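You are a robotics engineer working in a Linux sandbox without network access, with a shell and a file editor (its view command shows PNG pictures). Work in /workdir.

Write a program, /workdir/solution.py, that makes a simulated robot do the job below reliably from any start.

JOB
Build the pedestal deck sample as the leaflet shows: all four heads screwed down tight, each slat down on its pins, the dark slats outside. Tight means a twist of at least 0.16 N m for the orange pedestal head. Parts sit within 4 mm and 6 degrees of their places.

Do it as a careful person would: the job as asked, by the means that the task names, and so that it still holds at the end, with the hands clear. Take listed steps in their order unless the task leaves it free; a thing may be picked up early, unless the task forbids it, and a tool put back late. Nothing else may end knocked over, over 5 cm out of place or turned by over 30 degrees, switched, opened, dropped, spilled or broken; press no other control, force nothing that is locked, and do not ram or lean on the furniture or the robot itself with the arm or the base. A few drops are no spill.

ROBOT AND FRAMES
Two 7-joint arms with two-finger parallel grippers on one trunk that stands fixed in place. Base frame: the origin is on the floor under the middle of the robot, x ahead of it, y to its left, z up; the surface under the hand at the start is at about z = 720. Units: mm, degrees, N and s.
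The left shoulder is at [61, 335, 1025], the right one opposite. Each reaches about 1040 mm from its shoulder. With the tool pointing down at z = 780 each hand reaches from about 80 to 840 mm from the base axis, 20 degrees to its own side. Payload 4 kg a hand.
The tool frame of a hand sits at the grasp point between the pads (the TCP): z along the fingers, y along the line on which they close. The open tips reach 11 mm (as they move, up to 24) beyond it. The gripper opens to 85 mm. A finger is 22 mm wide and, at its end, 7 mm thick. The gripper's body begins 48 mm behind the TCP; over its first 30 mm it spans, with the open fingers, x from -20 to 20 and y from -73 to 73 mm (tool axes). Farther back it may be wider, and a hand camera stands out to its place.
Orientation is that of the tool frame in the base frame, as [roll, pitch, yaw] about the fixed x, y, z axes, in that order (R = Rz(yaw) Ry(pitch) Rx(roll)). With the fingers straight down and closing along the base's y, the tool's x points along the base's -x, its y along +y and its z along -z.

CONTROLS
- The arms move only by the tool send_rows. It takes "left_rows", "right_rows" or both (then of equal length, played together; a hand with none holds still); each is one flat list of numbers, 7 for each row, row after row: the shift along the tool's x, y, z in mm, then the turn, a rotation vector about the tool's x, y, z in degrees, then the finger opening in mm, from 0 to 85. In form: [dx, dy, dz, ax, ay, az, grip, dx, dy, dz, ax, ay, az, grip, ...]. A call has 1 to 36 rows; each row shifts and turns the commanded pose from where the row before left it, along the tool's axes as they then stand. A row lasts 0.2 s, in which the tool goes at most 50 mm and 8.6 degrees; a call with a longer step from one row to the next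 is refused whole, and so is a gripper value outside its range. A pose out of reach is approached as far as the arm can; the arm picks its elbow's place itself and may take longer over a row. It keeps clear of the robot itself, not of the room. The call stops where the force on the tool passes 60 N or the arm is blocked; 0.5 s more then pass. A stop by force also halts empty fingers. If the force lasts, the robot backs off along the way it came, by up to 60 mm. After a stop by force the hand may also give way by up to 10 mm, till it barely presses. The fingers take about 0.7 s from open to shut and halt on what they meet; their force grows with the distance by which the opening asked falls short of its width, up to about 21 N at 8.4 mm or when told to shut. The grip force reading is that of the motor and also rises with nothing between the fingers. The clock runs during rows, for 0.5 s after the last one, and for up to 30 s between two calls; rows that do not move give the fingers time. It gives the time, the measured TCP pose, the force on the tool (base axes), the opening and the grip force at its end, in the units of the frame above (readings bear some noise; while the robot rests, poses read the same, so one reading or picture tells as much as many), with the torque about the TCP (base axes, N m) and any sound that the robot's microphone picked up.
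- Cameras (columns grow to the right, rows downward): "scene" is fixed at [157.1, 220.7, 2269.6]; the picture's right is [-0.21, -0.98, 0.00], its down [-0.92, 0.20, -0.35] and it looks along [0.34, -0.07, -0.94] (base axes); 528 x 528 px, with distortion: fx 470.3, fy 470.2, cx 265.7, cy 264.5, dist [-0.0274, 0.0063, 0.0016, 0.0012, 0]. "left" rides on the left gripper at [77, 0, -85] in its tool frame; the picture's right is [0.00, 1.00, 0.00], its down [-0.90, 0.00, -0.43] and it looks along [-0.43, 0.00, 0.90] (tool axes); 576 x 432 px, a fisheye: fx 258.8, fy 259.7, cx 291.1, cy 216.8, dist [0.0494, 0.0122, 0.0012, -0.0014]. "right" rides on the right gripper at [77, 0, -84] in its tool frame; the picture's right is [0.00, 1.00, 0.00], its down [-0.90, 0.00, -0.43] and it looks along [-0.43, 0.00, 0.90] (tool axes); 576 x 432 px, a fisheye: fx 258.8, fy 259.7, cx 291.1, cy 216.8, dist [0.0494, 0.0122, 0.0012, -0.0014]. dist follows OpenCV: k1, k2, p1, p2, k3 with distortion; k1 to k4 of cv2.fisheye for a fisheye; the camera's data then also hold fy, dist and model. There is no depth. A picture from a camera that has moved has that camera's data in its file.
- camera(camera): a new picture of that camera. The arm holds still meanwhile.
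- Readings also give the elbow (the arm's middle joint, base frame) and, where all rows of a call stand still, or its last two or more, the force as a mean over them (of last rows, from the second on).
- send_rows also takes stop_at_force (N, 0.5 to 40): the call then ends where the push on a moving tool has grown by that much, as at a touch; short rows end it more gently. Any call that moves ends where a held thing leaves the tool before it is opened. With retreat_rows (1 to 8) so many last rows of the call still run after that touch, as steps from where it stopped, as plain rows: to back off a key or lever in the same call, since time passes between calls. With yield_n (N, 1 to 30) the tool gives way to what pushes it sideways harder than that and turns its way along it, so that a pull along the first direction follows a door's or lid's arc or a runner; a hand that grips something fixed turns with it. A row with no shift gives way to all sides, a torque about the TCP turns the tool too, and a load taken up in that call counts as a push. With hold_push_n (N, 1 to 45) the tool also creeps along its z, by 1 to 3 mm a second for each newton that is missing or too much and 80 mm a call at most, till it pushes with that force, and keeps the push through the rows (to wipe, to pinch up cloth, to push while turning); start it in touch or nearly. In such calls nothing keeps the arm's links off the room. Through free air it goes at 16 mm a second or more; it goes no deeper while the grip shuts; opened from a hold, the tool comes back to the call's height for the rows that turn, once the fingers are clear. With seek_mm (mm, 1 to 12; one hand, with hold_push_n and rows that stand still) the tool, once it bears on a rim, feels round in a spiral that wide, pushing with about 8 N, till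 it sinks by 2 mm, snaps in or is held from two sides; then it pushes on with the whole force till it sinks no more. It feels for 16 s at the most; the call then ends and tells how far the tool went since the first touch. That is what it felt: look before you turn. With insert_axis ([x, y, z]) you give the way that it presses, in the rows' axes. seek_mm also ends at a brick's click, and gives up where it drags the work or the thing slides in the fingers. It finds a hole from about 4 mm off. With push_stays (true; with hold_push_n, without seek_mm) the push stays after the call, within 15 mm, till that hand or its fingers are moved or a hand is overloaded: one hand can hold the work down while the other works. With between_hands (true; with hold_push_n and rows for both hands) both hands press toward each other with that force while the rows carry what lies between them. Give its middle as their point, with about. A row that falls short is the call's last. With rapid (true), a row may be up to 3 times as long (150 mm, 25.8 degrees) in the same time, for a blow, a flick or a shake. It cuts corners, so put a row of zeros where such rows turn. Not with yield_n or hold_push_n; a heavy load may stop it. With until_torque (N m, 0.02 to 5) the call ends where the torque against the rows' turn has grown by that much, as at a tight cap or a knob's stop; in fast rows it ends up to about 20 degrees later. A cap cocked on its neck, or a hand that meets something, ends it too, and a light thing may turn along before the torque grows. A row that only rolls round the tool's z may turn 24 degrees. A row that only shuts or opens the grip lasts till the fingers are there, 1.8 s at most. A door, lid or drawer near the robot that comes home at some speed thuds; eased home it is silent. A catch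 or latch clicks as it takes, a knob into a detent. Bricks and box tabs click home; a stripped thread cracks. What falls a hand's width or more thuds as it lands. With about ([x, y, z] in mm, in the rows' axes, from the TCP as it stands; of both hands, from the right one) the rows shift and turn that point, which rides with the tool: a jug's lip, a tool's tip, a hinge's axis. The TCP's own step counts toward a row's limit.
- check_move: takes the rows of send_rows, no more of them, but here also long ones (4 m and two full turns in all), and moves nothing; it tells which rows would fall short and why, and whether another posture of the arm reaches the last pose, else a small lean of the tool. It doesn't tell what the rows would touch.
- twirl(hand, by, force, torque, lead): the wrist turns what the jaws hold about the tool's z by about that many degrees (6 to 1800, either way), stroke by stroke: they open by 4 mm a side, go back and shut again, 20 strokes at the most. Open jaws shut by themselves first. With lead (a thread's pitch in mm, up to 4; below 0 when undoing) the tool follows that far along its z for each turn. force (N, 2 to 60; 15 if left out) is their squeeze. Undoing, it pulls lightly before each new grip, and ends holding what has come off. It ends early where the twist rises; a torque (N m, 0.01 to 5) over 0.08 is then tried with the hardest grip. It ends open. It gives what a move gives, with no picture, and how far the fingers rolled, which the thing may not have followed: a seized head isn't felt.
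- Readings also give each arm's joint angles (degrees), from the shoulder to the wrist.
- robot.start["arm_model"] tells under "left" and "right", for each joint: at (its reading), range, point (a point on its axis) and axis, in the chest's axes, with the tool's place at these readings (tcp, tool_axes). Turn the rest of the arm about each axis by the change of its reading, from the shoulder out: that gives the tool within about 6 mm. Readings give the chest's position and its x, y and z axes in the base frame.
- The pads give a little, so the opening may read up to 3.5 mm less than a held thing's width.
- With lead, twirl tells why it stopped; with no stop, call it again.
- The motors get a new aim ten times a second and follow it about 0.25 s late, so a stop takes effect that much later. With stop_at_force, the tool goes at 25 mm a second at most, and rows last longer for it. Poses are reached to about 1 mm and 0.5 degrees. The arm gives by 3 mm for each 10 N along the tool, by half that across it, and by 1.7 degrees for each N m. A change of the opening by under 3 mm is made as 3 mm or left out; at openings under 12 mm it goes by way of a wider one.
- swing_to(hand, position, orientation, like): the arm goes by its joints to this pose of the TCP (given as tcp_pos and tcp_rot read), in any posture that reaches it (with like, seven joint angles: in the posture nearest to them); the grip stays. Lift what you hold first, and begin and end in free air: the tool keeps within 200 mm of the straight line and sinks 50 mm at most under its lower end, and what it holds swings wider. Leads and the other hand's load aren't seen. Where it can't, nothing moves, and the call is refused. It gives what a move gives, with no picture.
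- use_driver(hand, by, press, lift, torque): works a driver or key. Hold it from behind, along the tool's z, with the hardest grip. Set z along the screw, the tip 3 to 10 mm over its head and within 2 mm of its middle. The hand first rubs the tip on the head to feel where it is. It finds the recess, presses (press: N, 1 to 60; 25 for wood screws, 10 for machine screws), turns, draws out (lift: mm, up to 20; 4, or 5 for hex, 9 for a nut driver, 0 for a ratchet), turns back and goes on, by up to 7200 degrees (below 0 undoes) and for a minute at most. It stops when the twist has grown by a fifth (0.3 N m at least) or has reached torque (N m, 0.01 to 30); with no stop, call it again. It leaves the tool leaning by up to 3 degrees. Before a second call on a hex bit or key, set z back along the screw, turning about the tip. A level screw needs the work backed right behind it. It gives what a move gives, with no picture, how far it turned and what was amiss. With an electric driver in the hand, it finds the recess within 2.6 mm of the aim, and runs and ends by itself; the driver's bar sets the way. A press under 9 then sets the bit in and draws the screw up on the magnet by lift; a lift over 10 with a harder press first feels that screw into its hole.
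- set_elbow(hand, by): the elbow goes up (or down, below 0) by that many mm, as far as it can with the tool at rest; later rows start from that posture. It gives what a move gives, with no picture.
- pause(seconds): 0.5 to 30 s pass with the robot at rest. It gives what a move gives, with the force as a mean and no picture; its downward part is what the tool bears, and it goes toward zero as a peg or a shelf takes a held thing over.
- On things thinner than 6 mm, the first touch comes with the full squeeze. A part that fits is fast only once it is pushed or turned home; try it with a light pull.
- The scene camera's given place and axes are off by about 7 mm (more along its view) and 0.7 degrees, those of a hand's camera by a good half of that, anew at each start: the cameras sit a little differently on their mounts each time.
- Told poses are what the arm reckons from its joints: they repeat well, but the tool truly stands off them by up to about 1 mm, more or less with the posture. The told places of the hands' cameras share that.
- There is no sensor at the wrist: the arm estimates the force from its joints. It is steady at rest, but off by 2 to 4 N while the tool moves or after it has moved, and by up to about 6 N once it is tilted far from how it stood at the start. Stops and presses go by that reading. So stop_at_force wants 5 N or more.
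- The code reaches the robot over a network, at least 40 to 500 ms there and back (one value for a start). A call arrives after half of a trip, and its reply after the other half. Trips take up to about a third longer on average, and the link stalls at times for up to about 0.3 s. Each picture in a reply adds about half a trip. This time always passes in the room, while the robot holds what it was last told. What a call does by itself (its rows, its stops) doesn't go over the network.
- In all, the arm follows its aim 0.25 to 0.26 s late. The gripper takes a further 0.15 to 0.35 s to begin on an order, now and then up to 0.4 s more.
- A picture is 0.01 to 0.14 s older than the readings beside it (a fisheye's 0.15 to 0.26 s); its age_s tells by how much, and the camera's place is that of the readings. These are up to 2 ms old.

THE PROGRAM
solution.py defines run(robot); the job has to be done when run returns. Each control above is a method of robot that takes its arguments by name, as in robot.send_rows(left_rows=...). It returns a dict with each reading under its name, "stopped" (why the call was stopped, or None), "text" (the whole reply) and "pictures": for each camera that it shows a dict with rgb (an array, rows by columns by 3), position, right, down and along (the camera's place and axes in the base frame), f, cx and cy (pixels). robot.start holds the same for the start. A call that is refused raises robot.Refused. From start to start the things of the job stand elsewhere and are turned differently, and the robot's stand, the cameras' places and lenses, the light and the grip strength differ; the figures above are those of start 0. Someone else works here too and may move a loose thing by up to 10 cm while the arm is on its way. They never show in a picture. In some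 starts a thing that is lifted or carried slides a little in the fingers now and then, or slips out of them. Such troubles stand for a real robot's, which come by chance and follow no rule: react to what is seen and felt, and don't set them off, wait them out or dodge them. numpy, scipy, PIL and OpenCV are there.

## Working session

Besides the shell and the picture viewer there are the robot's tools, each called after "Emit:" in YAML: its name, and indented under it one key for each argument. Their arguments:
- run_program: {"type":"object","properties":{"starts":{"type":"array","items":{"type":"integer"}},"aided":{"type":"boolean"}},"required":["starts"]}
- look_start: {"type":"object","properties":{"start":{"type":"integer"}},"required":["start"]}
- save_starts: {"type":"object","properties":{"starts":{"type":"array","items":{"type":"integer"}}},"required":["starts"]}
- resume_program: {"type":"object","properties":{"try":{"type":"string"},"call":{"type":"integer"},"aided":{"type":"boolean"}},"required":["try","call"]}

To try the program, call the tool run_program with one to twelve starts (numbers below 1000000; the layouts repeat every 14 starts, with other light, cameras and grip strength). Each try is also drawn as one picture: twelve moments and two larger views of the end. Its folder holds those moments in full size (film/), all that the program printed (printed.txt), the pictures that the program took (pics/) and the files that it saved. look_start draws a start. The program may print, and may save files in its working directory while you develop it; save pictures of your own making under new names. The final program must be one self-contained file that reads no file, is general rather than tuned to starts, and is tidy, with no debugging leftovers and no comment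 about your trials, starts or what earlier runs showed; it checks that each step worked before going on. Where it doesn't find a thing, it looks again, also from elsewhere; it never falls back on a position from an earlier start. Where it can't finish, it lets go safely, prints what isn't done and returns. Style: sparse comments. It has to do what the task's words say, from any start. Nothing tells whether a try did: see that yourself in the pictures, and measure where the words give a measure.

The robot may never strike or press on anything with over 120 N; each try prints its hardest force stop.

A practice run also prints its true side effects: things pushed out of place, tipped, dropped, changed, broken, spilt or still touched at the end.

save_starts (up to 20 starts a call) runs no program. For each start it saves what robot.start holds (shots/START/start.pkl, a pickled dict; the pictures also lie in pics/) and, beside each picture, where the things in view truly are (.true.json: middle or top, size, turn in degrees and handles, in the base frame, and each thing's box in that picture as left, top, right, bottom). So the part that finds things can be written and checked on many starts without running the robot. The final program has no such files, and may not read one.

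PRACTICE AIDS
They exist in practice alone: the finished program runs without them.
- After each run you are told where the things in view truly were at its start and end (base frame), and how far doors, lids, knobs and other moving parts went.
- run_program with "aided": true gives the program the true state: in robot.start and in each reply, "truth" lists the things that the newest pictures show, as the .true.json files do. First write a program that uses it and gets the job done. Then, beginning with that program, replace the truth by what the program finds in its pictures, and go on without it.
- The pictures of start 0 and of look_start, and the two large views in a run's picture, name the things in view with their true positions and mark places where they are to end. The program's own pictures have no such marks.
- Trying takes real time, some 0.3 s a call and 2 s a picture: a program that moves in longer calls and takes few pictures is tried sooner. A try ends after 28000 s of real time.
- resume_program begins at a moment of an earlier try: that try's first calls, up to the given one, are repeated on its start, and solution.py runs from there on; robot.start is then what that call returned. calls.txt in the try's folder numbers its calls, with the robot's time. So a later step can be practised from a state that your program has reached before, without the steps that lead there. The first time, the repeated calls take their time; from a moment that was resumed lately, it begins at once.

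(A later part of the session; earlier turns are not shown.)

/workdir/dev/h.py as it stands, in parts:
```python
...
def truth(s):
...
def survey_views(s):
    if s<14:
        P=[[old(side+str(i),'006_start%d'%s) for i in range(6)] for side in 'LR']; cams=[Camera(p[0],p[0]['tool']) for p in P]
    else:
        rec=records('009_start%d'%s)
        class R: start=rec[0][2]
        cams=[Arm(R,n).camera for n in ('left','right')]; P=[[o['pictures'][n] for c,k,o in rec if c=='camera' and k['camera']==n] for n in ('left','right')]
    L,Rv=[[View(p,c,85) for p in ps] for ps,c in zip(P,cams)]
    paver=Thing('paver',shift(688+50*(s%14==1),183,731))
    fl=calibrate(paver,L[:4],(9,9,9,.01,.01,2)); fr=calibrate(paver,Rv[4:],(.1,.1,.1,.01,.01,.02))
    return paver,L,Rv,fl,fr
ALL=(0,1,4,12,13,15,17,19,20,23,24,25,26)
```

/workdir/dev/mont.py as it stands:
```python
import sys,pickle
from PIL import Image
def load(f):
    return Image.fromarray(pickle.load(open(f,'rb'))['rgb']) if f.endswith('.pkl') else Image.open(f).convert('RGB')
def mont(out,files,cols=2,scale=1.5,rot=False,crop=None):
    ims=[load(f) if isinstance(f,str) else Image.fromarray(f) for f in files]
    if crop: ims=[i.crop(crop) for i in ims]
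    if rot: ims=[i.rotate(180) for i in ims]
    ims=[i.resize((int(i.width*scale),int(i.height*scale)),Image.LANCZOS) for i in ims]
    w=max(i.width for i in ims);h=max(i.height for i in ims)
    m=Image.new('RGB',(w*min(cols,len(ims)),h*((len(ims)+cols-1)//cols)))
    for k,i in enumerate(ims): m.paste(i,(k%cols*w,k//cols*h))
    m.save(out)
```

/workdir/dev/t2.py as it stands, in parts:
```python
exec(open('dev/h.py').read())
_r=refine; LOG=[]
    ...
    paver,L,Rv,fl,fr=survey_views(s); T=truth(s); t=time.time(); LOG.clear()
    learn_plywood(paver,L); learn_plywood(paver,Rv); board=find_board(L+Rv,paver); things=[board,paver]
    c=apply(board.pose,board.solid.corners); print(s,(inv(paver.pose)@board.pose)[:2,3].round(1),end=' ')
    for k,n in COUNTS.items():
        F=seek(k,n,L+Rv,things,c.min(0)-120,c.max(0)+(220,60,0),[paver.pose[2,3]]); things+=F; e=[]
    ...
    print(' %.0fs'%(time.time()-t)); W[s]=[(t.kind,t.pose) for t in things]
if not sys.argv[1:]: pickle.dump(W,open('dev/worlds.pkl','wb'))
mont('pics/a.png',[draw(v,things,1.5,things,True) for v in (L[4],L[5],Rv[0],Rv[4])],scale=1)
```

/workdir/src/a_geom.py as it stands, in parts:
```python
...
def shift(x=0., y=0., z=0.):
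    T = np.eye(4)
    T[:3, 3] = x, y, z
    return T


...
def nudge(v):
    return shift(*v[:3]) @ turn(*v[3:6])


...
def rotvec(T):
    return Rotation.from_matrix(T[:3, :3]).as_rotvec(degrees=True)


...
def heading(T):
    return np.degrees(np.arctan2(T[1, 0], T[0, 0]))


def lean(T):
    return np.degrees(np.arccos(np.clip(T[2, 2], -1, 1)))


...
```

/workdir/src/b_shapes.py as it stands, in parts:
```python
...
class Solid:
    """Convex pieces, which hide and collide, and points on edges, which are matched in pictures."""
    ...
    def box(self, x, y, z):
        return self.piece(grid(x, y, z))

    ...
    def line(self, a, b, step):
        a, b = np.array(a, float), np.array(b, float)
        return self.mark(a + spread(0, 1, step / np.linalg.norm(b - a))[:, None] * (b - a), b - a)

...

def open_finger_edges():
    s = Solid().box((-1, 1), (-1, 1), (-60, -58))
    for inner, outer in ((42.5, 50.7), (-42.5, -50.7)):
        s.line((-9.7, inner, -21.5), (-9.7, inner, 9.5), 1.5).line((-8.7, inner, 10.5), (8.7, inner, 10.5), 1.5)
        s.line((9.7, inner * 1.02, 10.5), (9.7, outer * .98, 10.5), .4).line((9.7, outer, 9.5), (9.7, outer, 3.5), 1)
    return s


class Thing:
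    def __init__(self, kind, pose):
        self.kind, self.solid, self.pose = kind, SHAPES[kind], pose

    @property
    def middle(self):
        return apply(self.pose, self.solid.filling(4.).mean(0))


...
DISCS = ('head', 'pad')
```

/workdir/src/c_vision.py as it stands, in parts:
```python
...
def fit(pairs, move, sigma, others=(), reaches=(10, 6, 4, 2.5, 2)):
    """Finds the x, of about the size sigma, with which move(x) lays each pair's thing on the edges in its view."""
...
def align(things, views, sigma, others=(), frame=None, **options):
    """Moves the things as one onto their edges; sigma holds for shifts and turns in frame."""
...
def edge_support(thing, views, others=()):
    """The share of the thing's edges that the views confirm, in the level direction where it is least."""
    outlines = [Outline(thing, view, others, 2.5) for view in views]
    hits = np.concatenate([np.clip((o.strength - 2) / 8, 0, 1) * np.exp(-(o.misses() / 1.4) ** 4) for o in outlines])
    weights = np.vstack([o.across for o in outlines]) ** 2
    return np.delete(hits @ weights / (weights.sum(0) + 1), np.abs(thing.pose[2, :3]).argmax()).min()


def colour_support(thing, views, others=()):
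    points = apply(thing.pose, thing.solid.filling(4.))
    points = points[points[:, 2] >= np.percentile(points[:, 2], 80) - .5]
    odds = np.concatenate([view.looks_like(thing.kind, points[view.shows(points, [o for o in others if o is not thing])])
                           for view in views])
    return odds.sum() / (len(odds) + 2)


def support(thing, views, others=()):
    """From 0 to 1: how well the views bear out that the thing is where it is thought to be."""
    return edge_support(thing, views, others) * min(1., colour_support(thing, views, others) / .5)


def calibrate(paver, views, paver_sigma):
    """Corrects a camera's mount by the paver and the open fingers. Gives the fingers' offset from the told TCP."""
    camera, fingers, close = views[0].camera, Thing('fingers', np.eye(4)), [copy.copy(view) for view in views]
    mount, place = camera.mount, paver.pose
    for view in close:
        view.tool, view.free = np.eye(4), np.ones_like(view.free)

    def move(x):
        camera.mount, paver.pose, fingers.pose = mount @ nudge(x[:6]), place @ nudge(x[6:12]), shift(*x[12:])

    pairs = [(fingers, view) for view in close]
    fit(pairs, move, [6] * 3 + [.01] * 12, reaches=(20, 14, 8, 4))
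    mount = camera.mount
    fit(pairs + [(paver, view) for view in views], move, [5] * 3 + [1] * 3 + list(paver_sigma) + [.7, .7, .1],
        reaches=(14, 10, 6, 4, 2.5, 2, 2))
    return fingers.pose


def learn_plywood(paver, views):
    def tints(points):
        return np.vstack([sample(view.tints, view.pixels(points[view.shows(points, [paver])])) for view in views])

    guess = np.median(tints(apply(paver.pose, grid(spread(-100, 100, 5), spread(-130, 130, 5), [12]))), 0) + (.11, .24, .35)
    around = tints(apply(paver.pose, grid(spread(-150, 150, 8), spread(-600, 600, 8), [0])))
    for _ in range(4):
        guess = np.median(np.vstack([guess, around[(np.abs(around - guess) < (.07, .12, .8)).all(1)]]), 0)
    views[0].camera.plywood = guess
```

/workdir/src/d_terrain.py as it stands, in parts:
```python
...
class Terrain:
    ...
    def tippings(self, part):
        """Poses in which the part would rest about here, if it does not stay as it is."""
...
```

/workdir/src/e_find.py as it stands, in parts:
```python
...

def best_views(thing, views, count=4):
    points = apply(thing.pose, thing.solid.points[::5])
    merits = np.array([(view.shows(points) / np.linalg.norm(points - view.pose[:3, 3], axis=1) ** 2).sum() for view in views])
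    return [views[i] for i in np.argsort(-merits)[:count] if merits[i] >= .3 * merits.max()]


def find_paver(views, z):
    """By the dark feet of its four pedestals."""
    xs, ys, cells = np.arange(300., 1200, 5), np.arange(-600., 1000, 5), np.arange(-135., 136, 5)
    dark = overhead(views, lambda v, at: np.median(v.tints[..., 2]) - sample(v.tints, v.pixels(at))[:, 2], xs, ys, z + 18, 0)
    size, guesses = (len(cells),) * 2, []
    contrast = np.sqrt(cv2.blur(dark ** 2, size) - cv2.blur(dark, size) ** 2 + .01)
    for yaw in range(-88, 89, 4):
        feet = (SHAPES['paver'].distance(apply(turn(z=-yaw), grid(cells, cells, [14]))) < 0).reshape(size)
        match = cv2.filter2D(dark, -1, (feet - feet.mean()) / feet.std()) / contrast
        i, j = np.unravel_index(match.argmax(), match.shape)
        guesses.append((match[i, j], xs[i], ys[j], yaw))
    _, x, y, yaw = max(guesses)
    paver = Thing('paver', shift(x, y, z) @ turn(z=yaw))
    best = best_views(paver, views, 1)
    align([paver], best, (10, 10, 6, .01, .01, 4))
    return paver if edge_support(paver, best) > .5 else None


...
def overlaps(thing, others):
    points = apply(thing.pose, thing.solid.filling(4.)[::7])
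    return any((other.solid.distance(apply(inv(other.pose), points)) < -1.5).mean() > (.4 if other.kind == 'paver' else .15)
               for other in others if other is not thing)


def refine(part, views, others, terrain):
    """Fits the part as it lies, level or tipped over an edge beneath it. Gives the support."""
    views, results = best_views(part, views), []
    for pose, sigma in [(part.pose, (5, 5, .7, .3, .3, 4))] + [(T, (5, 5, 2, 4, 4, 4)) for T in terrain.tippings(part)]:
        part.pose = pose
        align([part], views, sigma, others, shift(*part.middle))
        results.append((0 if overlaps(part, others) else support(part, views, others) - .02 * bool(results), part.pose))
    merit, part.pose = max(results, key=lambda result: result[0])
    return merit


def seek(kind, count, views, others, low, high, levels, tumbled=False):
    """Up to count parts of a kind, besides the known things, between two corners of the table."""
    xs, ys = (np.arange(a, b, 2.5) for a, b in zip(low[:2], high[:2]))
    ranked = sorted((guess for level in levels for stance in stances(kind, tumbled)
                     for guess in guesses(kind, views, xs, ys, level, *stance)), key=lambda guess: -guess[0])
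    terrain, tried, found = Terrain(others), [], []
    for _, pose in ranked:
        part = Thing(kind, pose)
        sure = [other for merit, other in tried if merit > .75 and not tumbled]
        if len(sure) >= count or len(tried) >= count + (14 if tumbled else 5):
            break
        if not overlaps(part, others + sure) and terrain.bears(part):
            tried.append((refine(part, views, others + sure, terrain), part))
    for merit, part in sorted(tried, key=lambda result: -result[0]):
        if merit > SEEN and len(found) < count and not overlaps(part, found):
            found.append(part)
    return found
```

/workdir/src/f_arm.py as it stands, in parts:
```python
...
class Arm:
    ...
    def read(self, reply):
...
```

```bash
cd /workdir && python3 - <<'E'
s=open('src/c_vision.py').read()
a=s.index('def calibrate('); b=s.index('def learn_plywood')
s=s[:a]+'''def calibrate(views, things, sigmas):
    """Corrects a camera's mount by the things and the open fingers. Gives the fingers' offset from the told TCP."""
    camera, fingers, close = views[0].camera, Thing('fingers', np.eye(4)), [copy.copy(view) for view in views]
    for view in close:
        view.tool, view.free = np.eye(4), np.ones_like(view.free)
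    mount, places, pairs = camera.mount, [thing.pose for thing in things], [(fingers, view) for view in close]

    def move(x):
        camera.mount, fingers.pose = mount @ nudge(x[:6]), shift(*x[6:9])
        for thing, place, change in zip(things, places, x[9:].reshape(-1, 6)):
            thing.pose = place @ nudge(change)

    fit(pairs, move, [6] * 3 + [.01] * 6, reaches=(20, 14, 8, 4))
    mount = camera.mount
    pairs += [(thing, view) for thing in things for view in best_views(thing, views, 6)]
    fit(pairs, move, np.r_[5, 5, 5, 1, 1, 1, .7, .7, .1, np.ravel(sigmas)], things, (14, 10, 6, 4, 2.5, 2, 2))
    return fingers.pose


'''+s[b:]
s=s.replace('''confirm, in the level direction where it is least."""''','''confirm, for each of its two level directions."""''').replace(".argmax()).min()",".argmax())").replace("return edge_support(thing, views, others) *","return edge_support(thing, views, others).min() *")
e=open('src/e_find.py').read()
a=e.index('def best_views'); b=e.index('def find_paver')
s=s.replace('def calibrate(',e[a:b]+'def calibrate('); e=e[:a]+e[b:]
open('src/c_vision.py','w').write(s)
e=e.replace("edge_support(paver, best) >","edge_support(paver, best).min() >")
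a=e.index('def refine'); b=e.index('def seek')
e=e[:a]+'''def refine(part, views, others, terrain):
    """Fits the part as it lies, level or tipped over an edge beneath it. Gives the support."""
    views, results = best_views(part, views), []

    def attempt(pose, tipped):
        part.pose = pose
        align([part], views, (5, 5, .8, 1.5, 1.5, 4) if tipped else (5, 5, .6, .2, .2, 4), others, shift(*part.middle))
        results.append((support(part, views, others) * (not overlaps(part, others)) - .02 * tipped, part.pose, tipped))
        merit, part.pose, tipped = max(results, key=lambda result: result[0])
        return merit, part.pose, tipped

    merit, pose, tipped = attempt(part.pose, False)
    if part.kind not in DISCS and edge_support(part, views, others)[1] > .35:
        for along in (8, -8, 16, -16, 26, -26):
            if merit < .62:
                merit, _, _ = attempt(pose @ shift(along), False)
    for _ in range(2):
        for pose in terrain.tippings(part) if merit > .12 else ():
            merit, _, tipped = attempt(pose, True)
        if not tipped:
            break
    return merit


'''+e[b:]
open('src/e_find.py','w').write(e)
s=open('dev/h.py').read()
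s=s.replace("fl=calibrate(paver,L[:4],(9,9,9,.01,.01,2)); fr=calibrate(paver,Rv[4:],(.1,.1,.1,.01,.01,.02))","fl=calibrate(L[:4],[paver],[(9,9,9,.01,.01,2)]); fr=calibrate(Rv,[paver],[(.1,.1,.1,.01,.01,.02)])")
open('dev/h.py','w').write(s)
s=open('dev/t2.py').read()
s=s.replace("things=[board,paver]\n","things=[board,paver]\n    f2=calibrate(Rv,[copy.copy(paver),copy.copy(board)],[(1,1,.7,.01,.01,.2),(1.5,3,.7,.01,.01,.2)]); print(fl[:2,3].round(1),fr[:2,3].round(1),f2[:2,3].round(1),end=' ')\n")
open('dev/t2.py','w').write(s)
E
python3 dev/t2.py
```

```text
[-0.3 -1. ] [-0.6  0.8] [-0.8  0.1] 0 [-19.9  -0.9] |head 1.4 0° 0.79/0.00|sand 2.0 0° 0.74/0.11|waln 1.9 0° 0.84/0.00|rim 1.1 0° 0.80/0.00|jois 0.5 0° 0.75/0.30|pad 1.1 0° 0.88/0.00 14s
[-0.7  0.6] [ 0.1 -0.3] [-0.6  0.2] 1 [-20.3  -1.7] |head 1.7 1° 0.84/0.00|sand 1.1 0° 0.67/0.16|waln 1.1 0° 0.87/0.00|rim 1.9 0° 0.66/0.09|jois 0.6 0° 0.79/0.21|pad 0.7 0° 0.92/0.00 10s
[-1.  -0.7] [1.1 1. ] [-0.5  0.7] 4 [-20.3  -0.3] |head 1.8 2° 0.79/0.00|sand 1.6 0° 0.69/0.09|waln 1.4 0° 0.75/0.00|rim 1.7 0° 0.77/0.02|jois 2.1 0° 0.63/0.09|pad 2.0 1° 0.74/0.24 13s
[0.5 0.2] [-1.4  1.6] [-1.2  0.4] 12 [-19.8   0. ] |head 0.9 0° 0.87/0.00|sand 2.9 0° 0.83/0.00|waln 2.8 0° 0.83/0.00|rim 2.3 0° 0.84/0.00|jois 2.3 0° 0.71/0.23|pad 0.9 0° 0.74/0.29 14s
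[ 0.6 -0.8] [-0.4  0.5] [-1.2  0.1] 13 [-20.   -1.2] |head 1.6 1° 0.79/0.00|sand 2.3 0° 0.64/0.05|waln 2.2 0° 0.77/0.00|rim 1.6 0° 0.81/0.00|jois 0.8 0° 0.76/0.00|pad 1.6 0° 0.68/0.26 12s
[-0.7  1. ] [-0.7 -0.8] [-0.5  0.5] 15 [-20.   -3.1] |head 3.2 0° 0.71/0.05|sand 2.2 0° 0.69/0.05|waln 2.2 0° 0.81/0.00|rim 3.4 0° 0.70/0.23|jois 1.5 0° 0.74/0.17|pad 1.8 0° 0.84/0.00 13s
[-1.2  0.4] [-0.5  0.3] [-0.5  0.4] 17 [-19.9  -3.1] |head 2.2 0° 0.76/0.00|sand 2.9 0° 0.82/0.00|waln 2.9 0° 0.85/0.00|rim 1.9 0° 0.78/0.00|jois 1.7 0° 0.78/0.00|pad 2.0 0° 0.81/0.00 9s
[ 0.4 -0.2] [-1.4 -0.2] [-0.5 -0.1] 19 [-20.   -1.4] |head 1.3 0° 0.84/0.00|sand 1.6 0° 0.81/0.00|waln 2.0 0° 0.87/0.00|rim 2.6 0° 0.59/0.17|jois 0.8 0° 0.80/0.00|pad 0.5 0° 0.91/0.00 10s
[-0.5  1.3] [-0.3  0.5] [-0.8  0.5] 20 [-20.2  -3.3] |head 1.0 0° 0.80/0.00|sand 1.1 0° 0.77/0.00|waln 1.0 0° 0.86/0.00|rim 1.5 0° 0.71/0.14|jois 1.1 0° 0.80/0.00|pad 0.8 1° 0.70/0.26 10s
[-0.3 -0.2] [-1.2  0.5] [-1.   0.2] 23 [-19.9  -1.1] |head 1.0 0° 0.85/0.00|sand 1.3 0° 0.51/0.08|waln 1.8 0° 0.72/0.21|rim 2.3 0° 0.70/0.16|jois 1.1 0° 0.82/0.00|pad 0.9 0° 0.86/0.00 11s
[-1.1  0.6] [-0.7  0.6] [-1.1  0.5] 24 [-20.2  -2.8] |head 1.2 0° 0.87/0.00|sand 1.5 0° 0.75/0.06|waln 1.8 0° 0.86/0.00|rim 1.5 0° 0.71/0.18|jois 1.0 0° 0.85/0.00|pad 1.0 1° 0.73/0.21 11s
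[-0.7  0.6] [-0.   0.3] [-1.   0.2] 25 [-20.3  -1. ] |head 1.4 0° 0.89/0.00|sand 1.7 0° 0.79/0.00|waln 1.9 0° 0.91/0.00|rim 1.5 0° 0.69/0.17|jois 1.3 0° 0.84/0.00|pad 1.8 1° 0.87/0.00 10s
[-1.2 -0.1] [1.2 0.9] [-0.3  0.1] 26 [-20.3  -2.1] |head 2.3 0° 0.89/0.00|sand 2.6 0° 0.73/0.04|waln 3.0 0° 0.88/0.00|rim 1.6 0° 0.62/0.15|jois MISSING 1.6 0° 0.81/0.29|pad 2.3 1° 0.73/0.14 13s
```

```bash
cd /workdir && cat > dev/t3.py <<'E'
exec(open('dev/h.py').read())
src=open('src/c_vision.py').read(); src=src[src.index('def calibrate('):src.index('def learn_ply')]
for name,code in (('free',src),('fixed',src.replace('shift(*x[6:9])','shift(*x[6:9]+[-.6,.2,0])').replace('.7, .7, .1','.02,.02,.02')),('tilt',src)):
    exec(code); out=[]
    for s in ALL:
        paver,L,Rv,fl,fr=survey_views(s); T=truth(s); e=[]
        if name=='tilt': fl=calibrate(L[:4],[paver],[(9,9,9,.5,.5,2)])
        for t in T:
            if t.kind=='walnut':
                p=t.pose; align([t],best_views(t,L),(5,5,3,.01,.01,1),T,reaches=(6,3,2)); e.append((t.pose-p)[:3,3])
        per=np.array([align([Thing('paver',paver.pose)],[v],(2,2,2,.01,.01,.5),reaches=(3,2))[[0,1,2,5]] for v in L[:4]])
        out.append(np.r_[paver.pose[:3,3]-[688+50*(s%14==1),183,731],np.mean(e,0),per.std(0),fl[:2,3],rotvec(paver.pose)])
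    print(name,'mean',np.mean(out,0),'\n  std',np.std(out,0))
E
python3 dev/t3.py
```

```text
free mean [ 0.42 -0.1   0.14  0.54 -0.54 -1.31  0.14  0.12  0.24  0.04 -0.49  0.13  0.   -0.   -0.01] 
  std [0.84 0.75 0.56 0.91 0.91 0.75 0.07 0.07 0.14 0.02 0.6  0.68 0.   0.   0.13]
fixed mean [ 0.4  -0.08  0.19  0.53 -0.55 -1.3   0.16  0.14  0.29  0.05 -0.6   0.2   0.   -0.   -0.01] 
  std [0.83 0.73 0.57 0.9  0.9  0.67 0.08 0.09 0.13 0.02 0.   0.01 0.   0.   0.19]
tilt mean [ 0.42 -0.12  0.15  0.54 -0.54 -1.3   0.13  0.12  0.23  0.03 -0.47  0.14  0.05 -0.06 -0.01] 
  std [0.9  0.83 0.58 0.91 0.91 0.76 0.06 0.06 0.12 0.01 0.61 0.68 0.07 0.07 0.15]
```

```bash
cd /workdir && python3 - <<'E'
s=open('src/b_shapes.py').read()
a=s.index('def open_finger_edges'); b=s.index('class Thing')
s=s[:a]+'''def open_finger_edges():
    s, back, front, end = Solid().box((-1, 1), (-1, 1), (-60, -58)), -10.3, 9.1, 10.5
    for inner, outer in ((42.7, 50.9), (-42.3, -50.5)):
        s.line((back, inner, end - 32), (back, inner, end - 1), 1.5)
        s.line((back + 1, inner, end), (front - 1, inner, end), 1.5)
        s.line((front, inner * 1.02, end), (front, outer * .98, end), .4)
        s.line((front, outer, end - 1), (front, outer, end - 7), 1)
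    return s


'''+s[b:]
open('src/b_shapes.py','w').write(s)
E
cat > dev/t3.py <<'E'
exec(open('dev/h.py').read())
W=pickle.load(open('dev/worlds.pkl','rb'))
_a=align; ims=[]
def align(th,views,sigma,others=(),frame=None,**o):
    p=th[0].pose; x=_a(th,views,sigma,others,frame,**o); q=th[0].pose
    if abs(q[1,3]+12)<9: print(p[:3,3].round(),round(lean(p)),round(heading(p)),'->',q[:3,3].round(1),round(lean(q),1),round(heading(q),1),len(views),edge_support(th[0],views,others),'%.2f'%colour_support(th[0],views,others),overlaps(th[0],others)); return x
for s,k,c in ((26,'joist',(833,-12)),):
    paver,L,Rv,fl,fr=survey_views(s); learn_plywood(paver,L); learn_plywood(paver,Rv)
    T=[Thing(*a) for a in W[s] if np.linalg.norm(a[1][:2,3]-c)>30]; r=160 if k=='joist' else 60
    calibrate(Rv,[copy.copy(paver),copy.copy(T[0])],[(1,1,.7,.01,.01,.2),(1.5,3,.7,.01,.01,.2)])
    print(seek(k,1,L+Rv,T,np.array(c)-r,np.array(c)+r,[paver.pose[2,3]]))
E
python3 dev/t3.py
```

```text
[818. -12. 730.] 0 0 -> [819.3 -12.5 730. ] 0.3 1.5 4 [0.25 0.34] 0.53 False
[818. -13. 730.] 5 2 -> [817.9 -11.3 731.7] 4.6 -1.9 4 [0.31 0.49] 0.59 False
[819. -11. 730.] 0 -2 -> [818.1 -11.3 731.6] 4.4 -1.9 4 [0.32 0.49] 0.59 False
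[]
```

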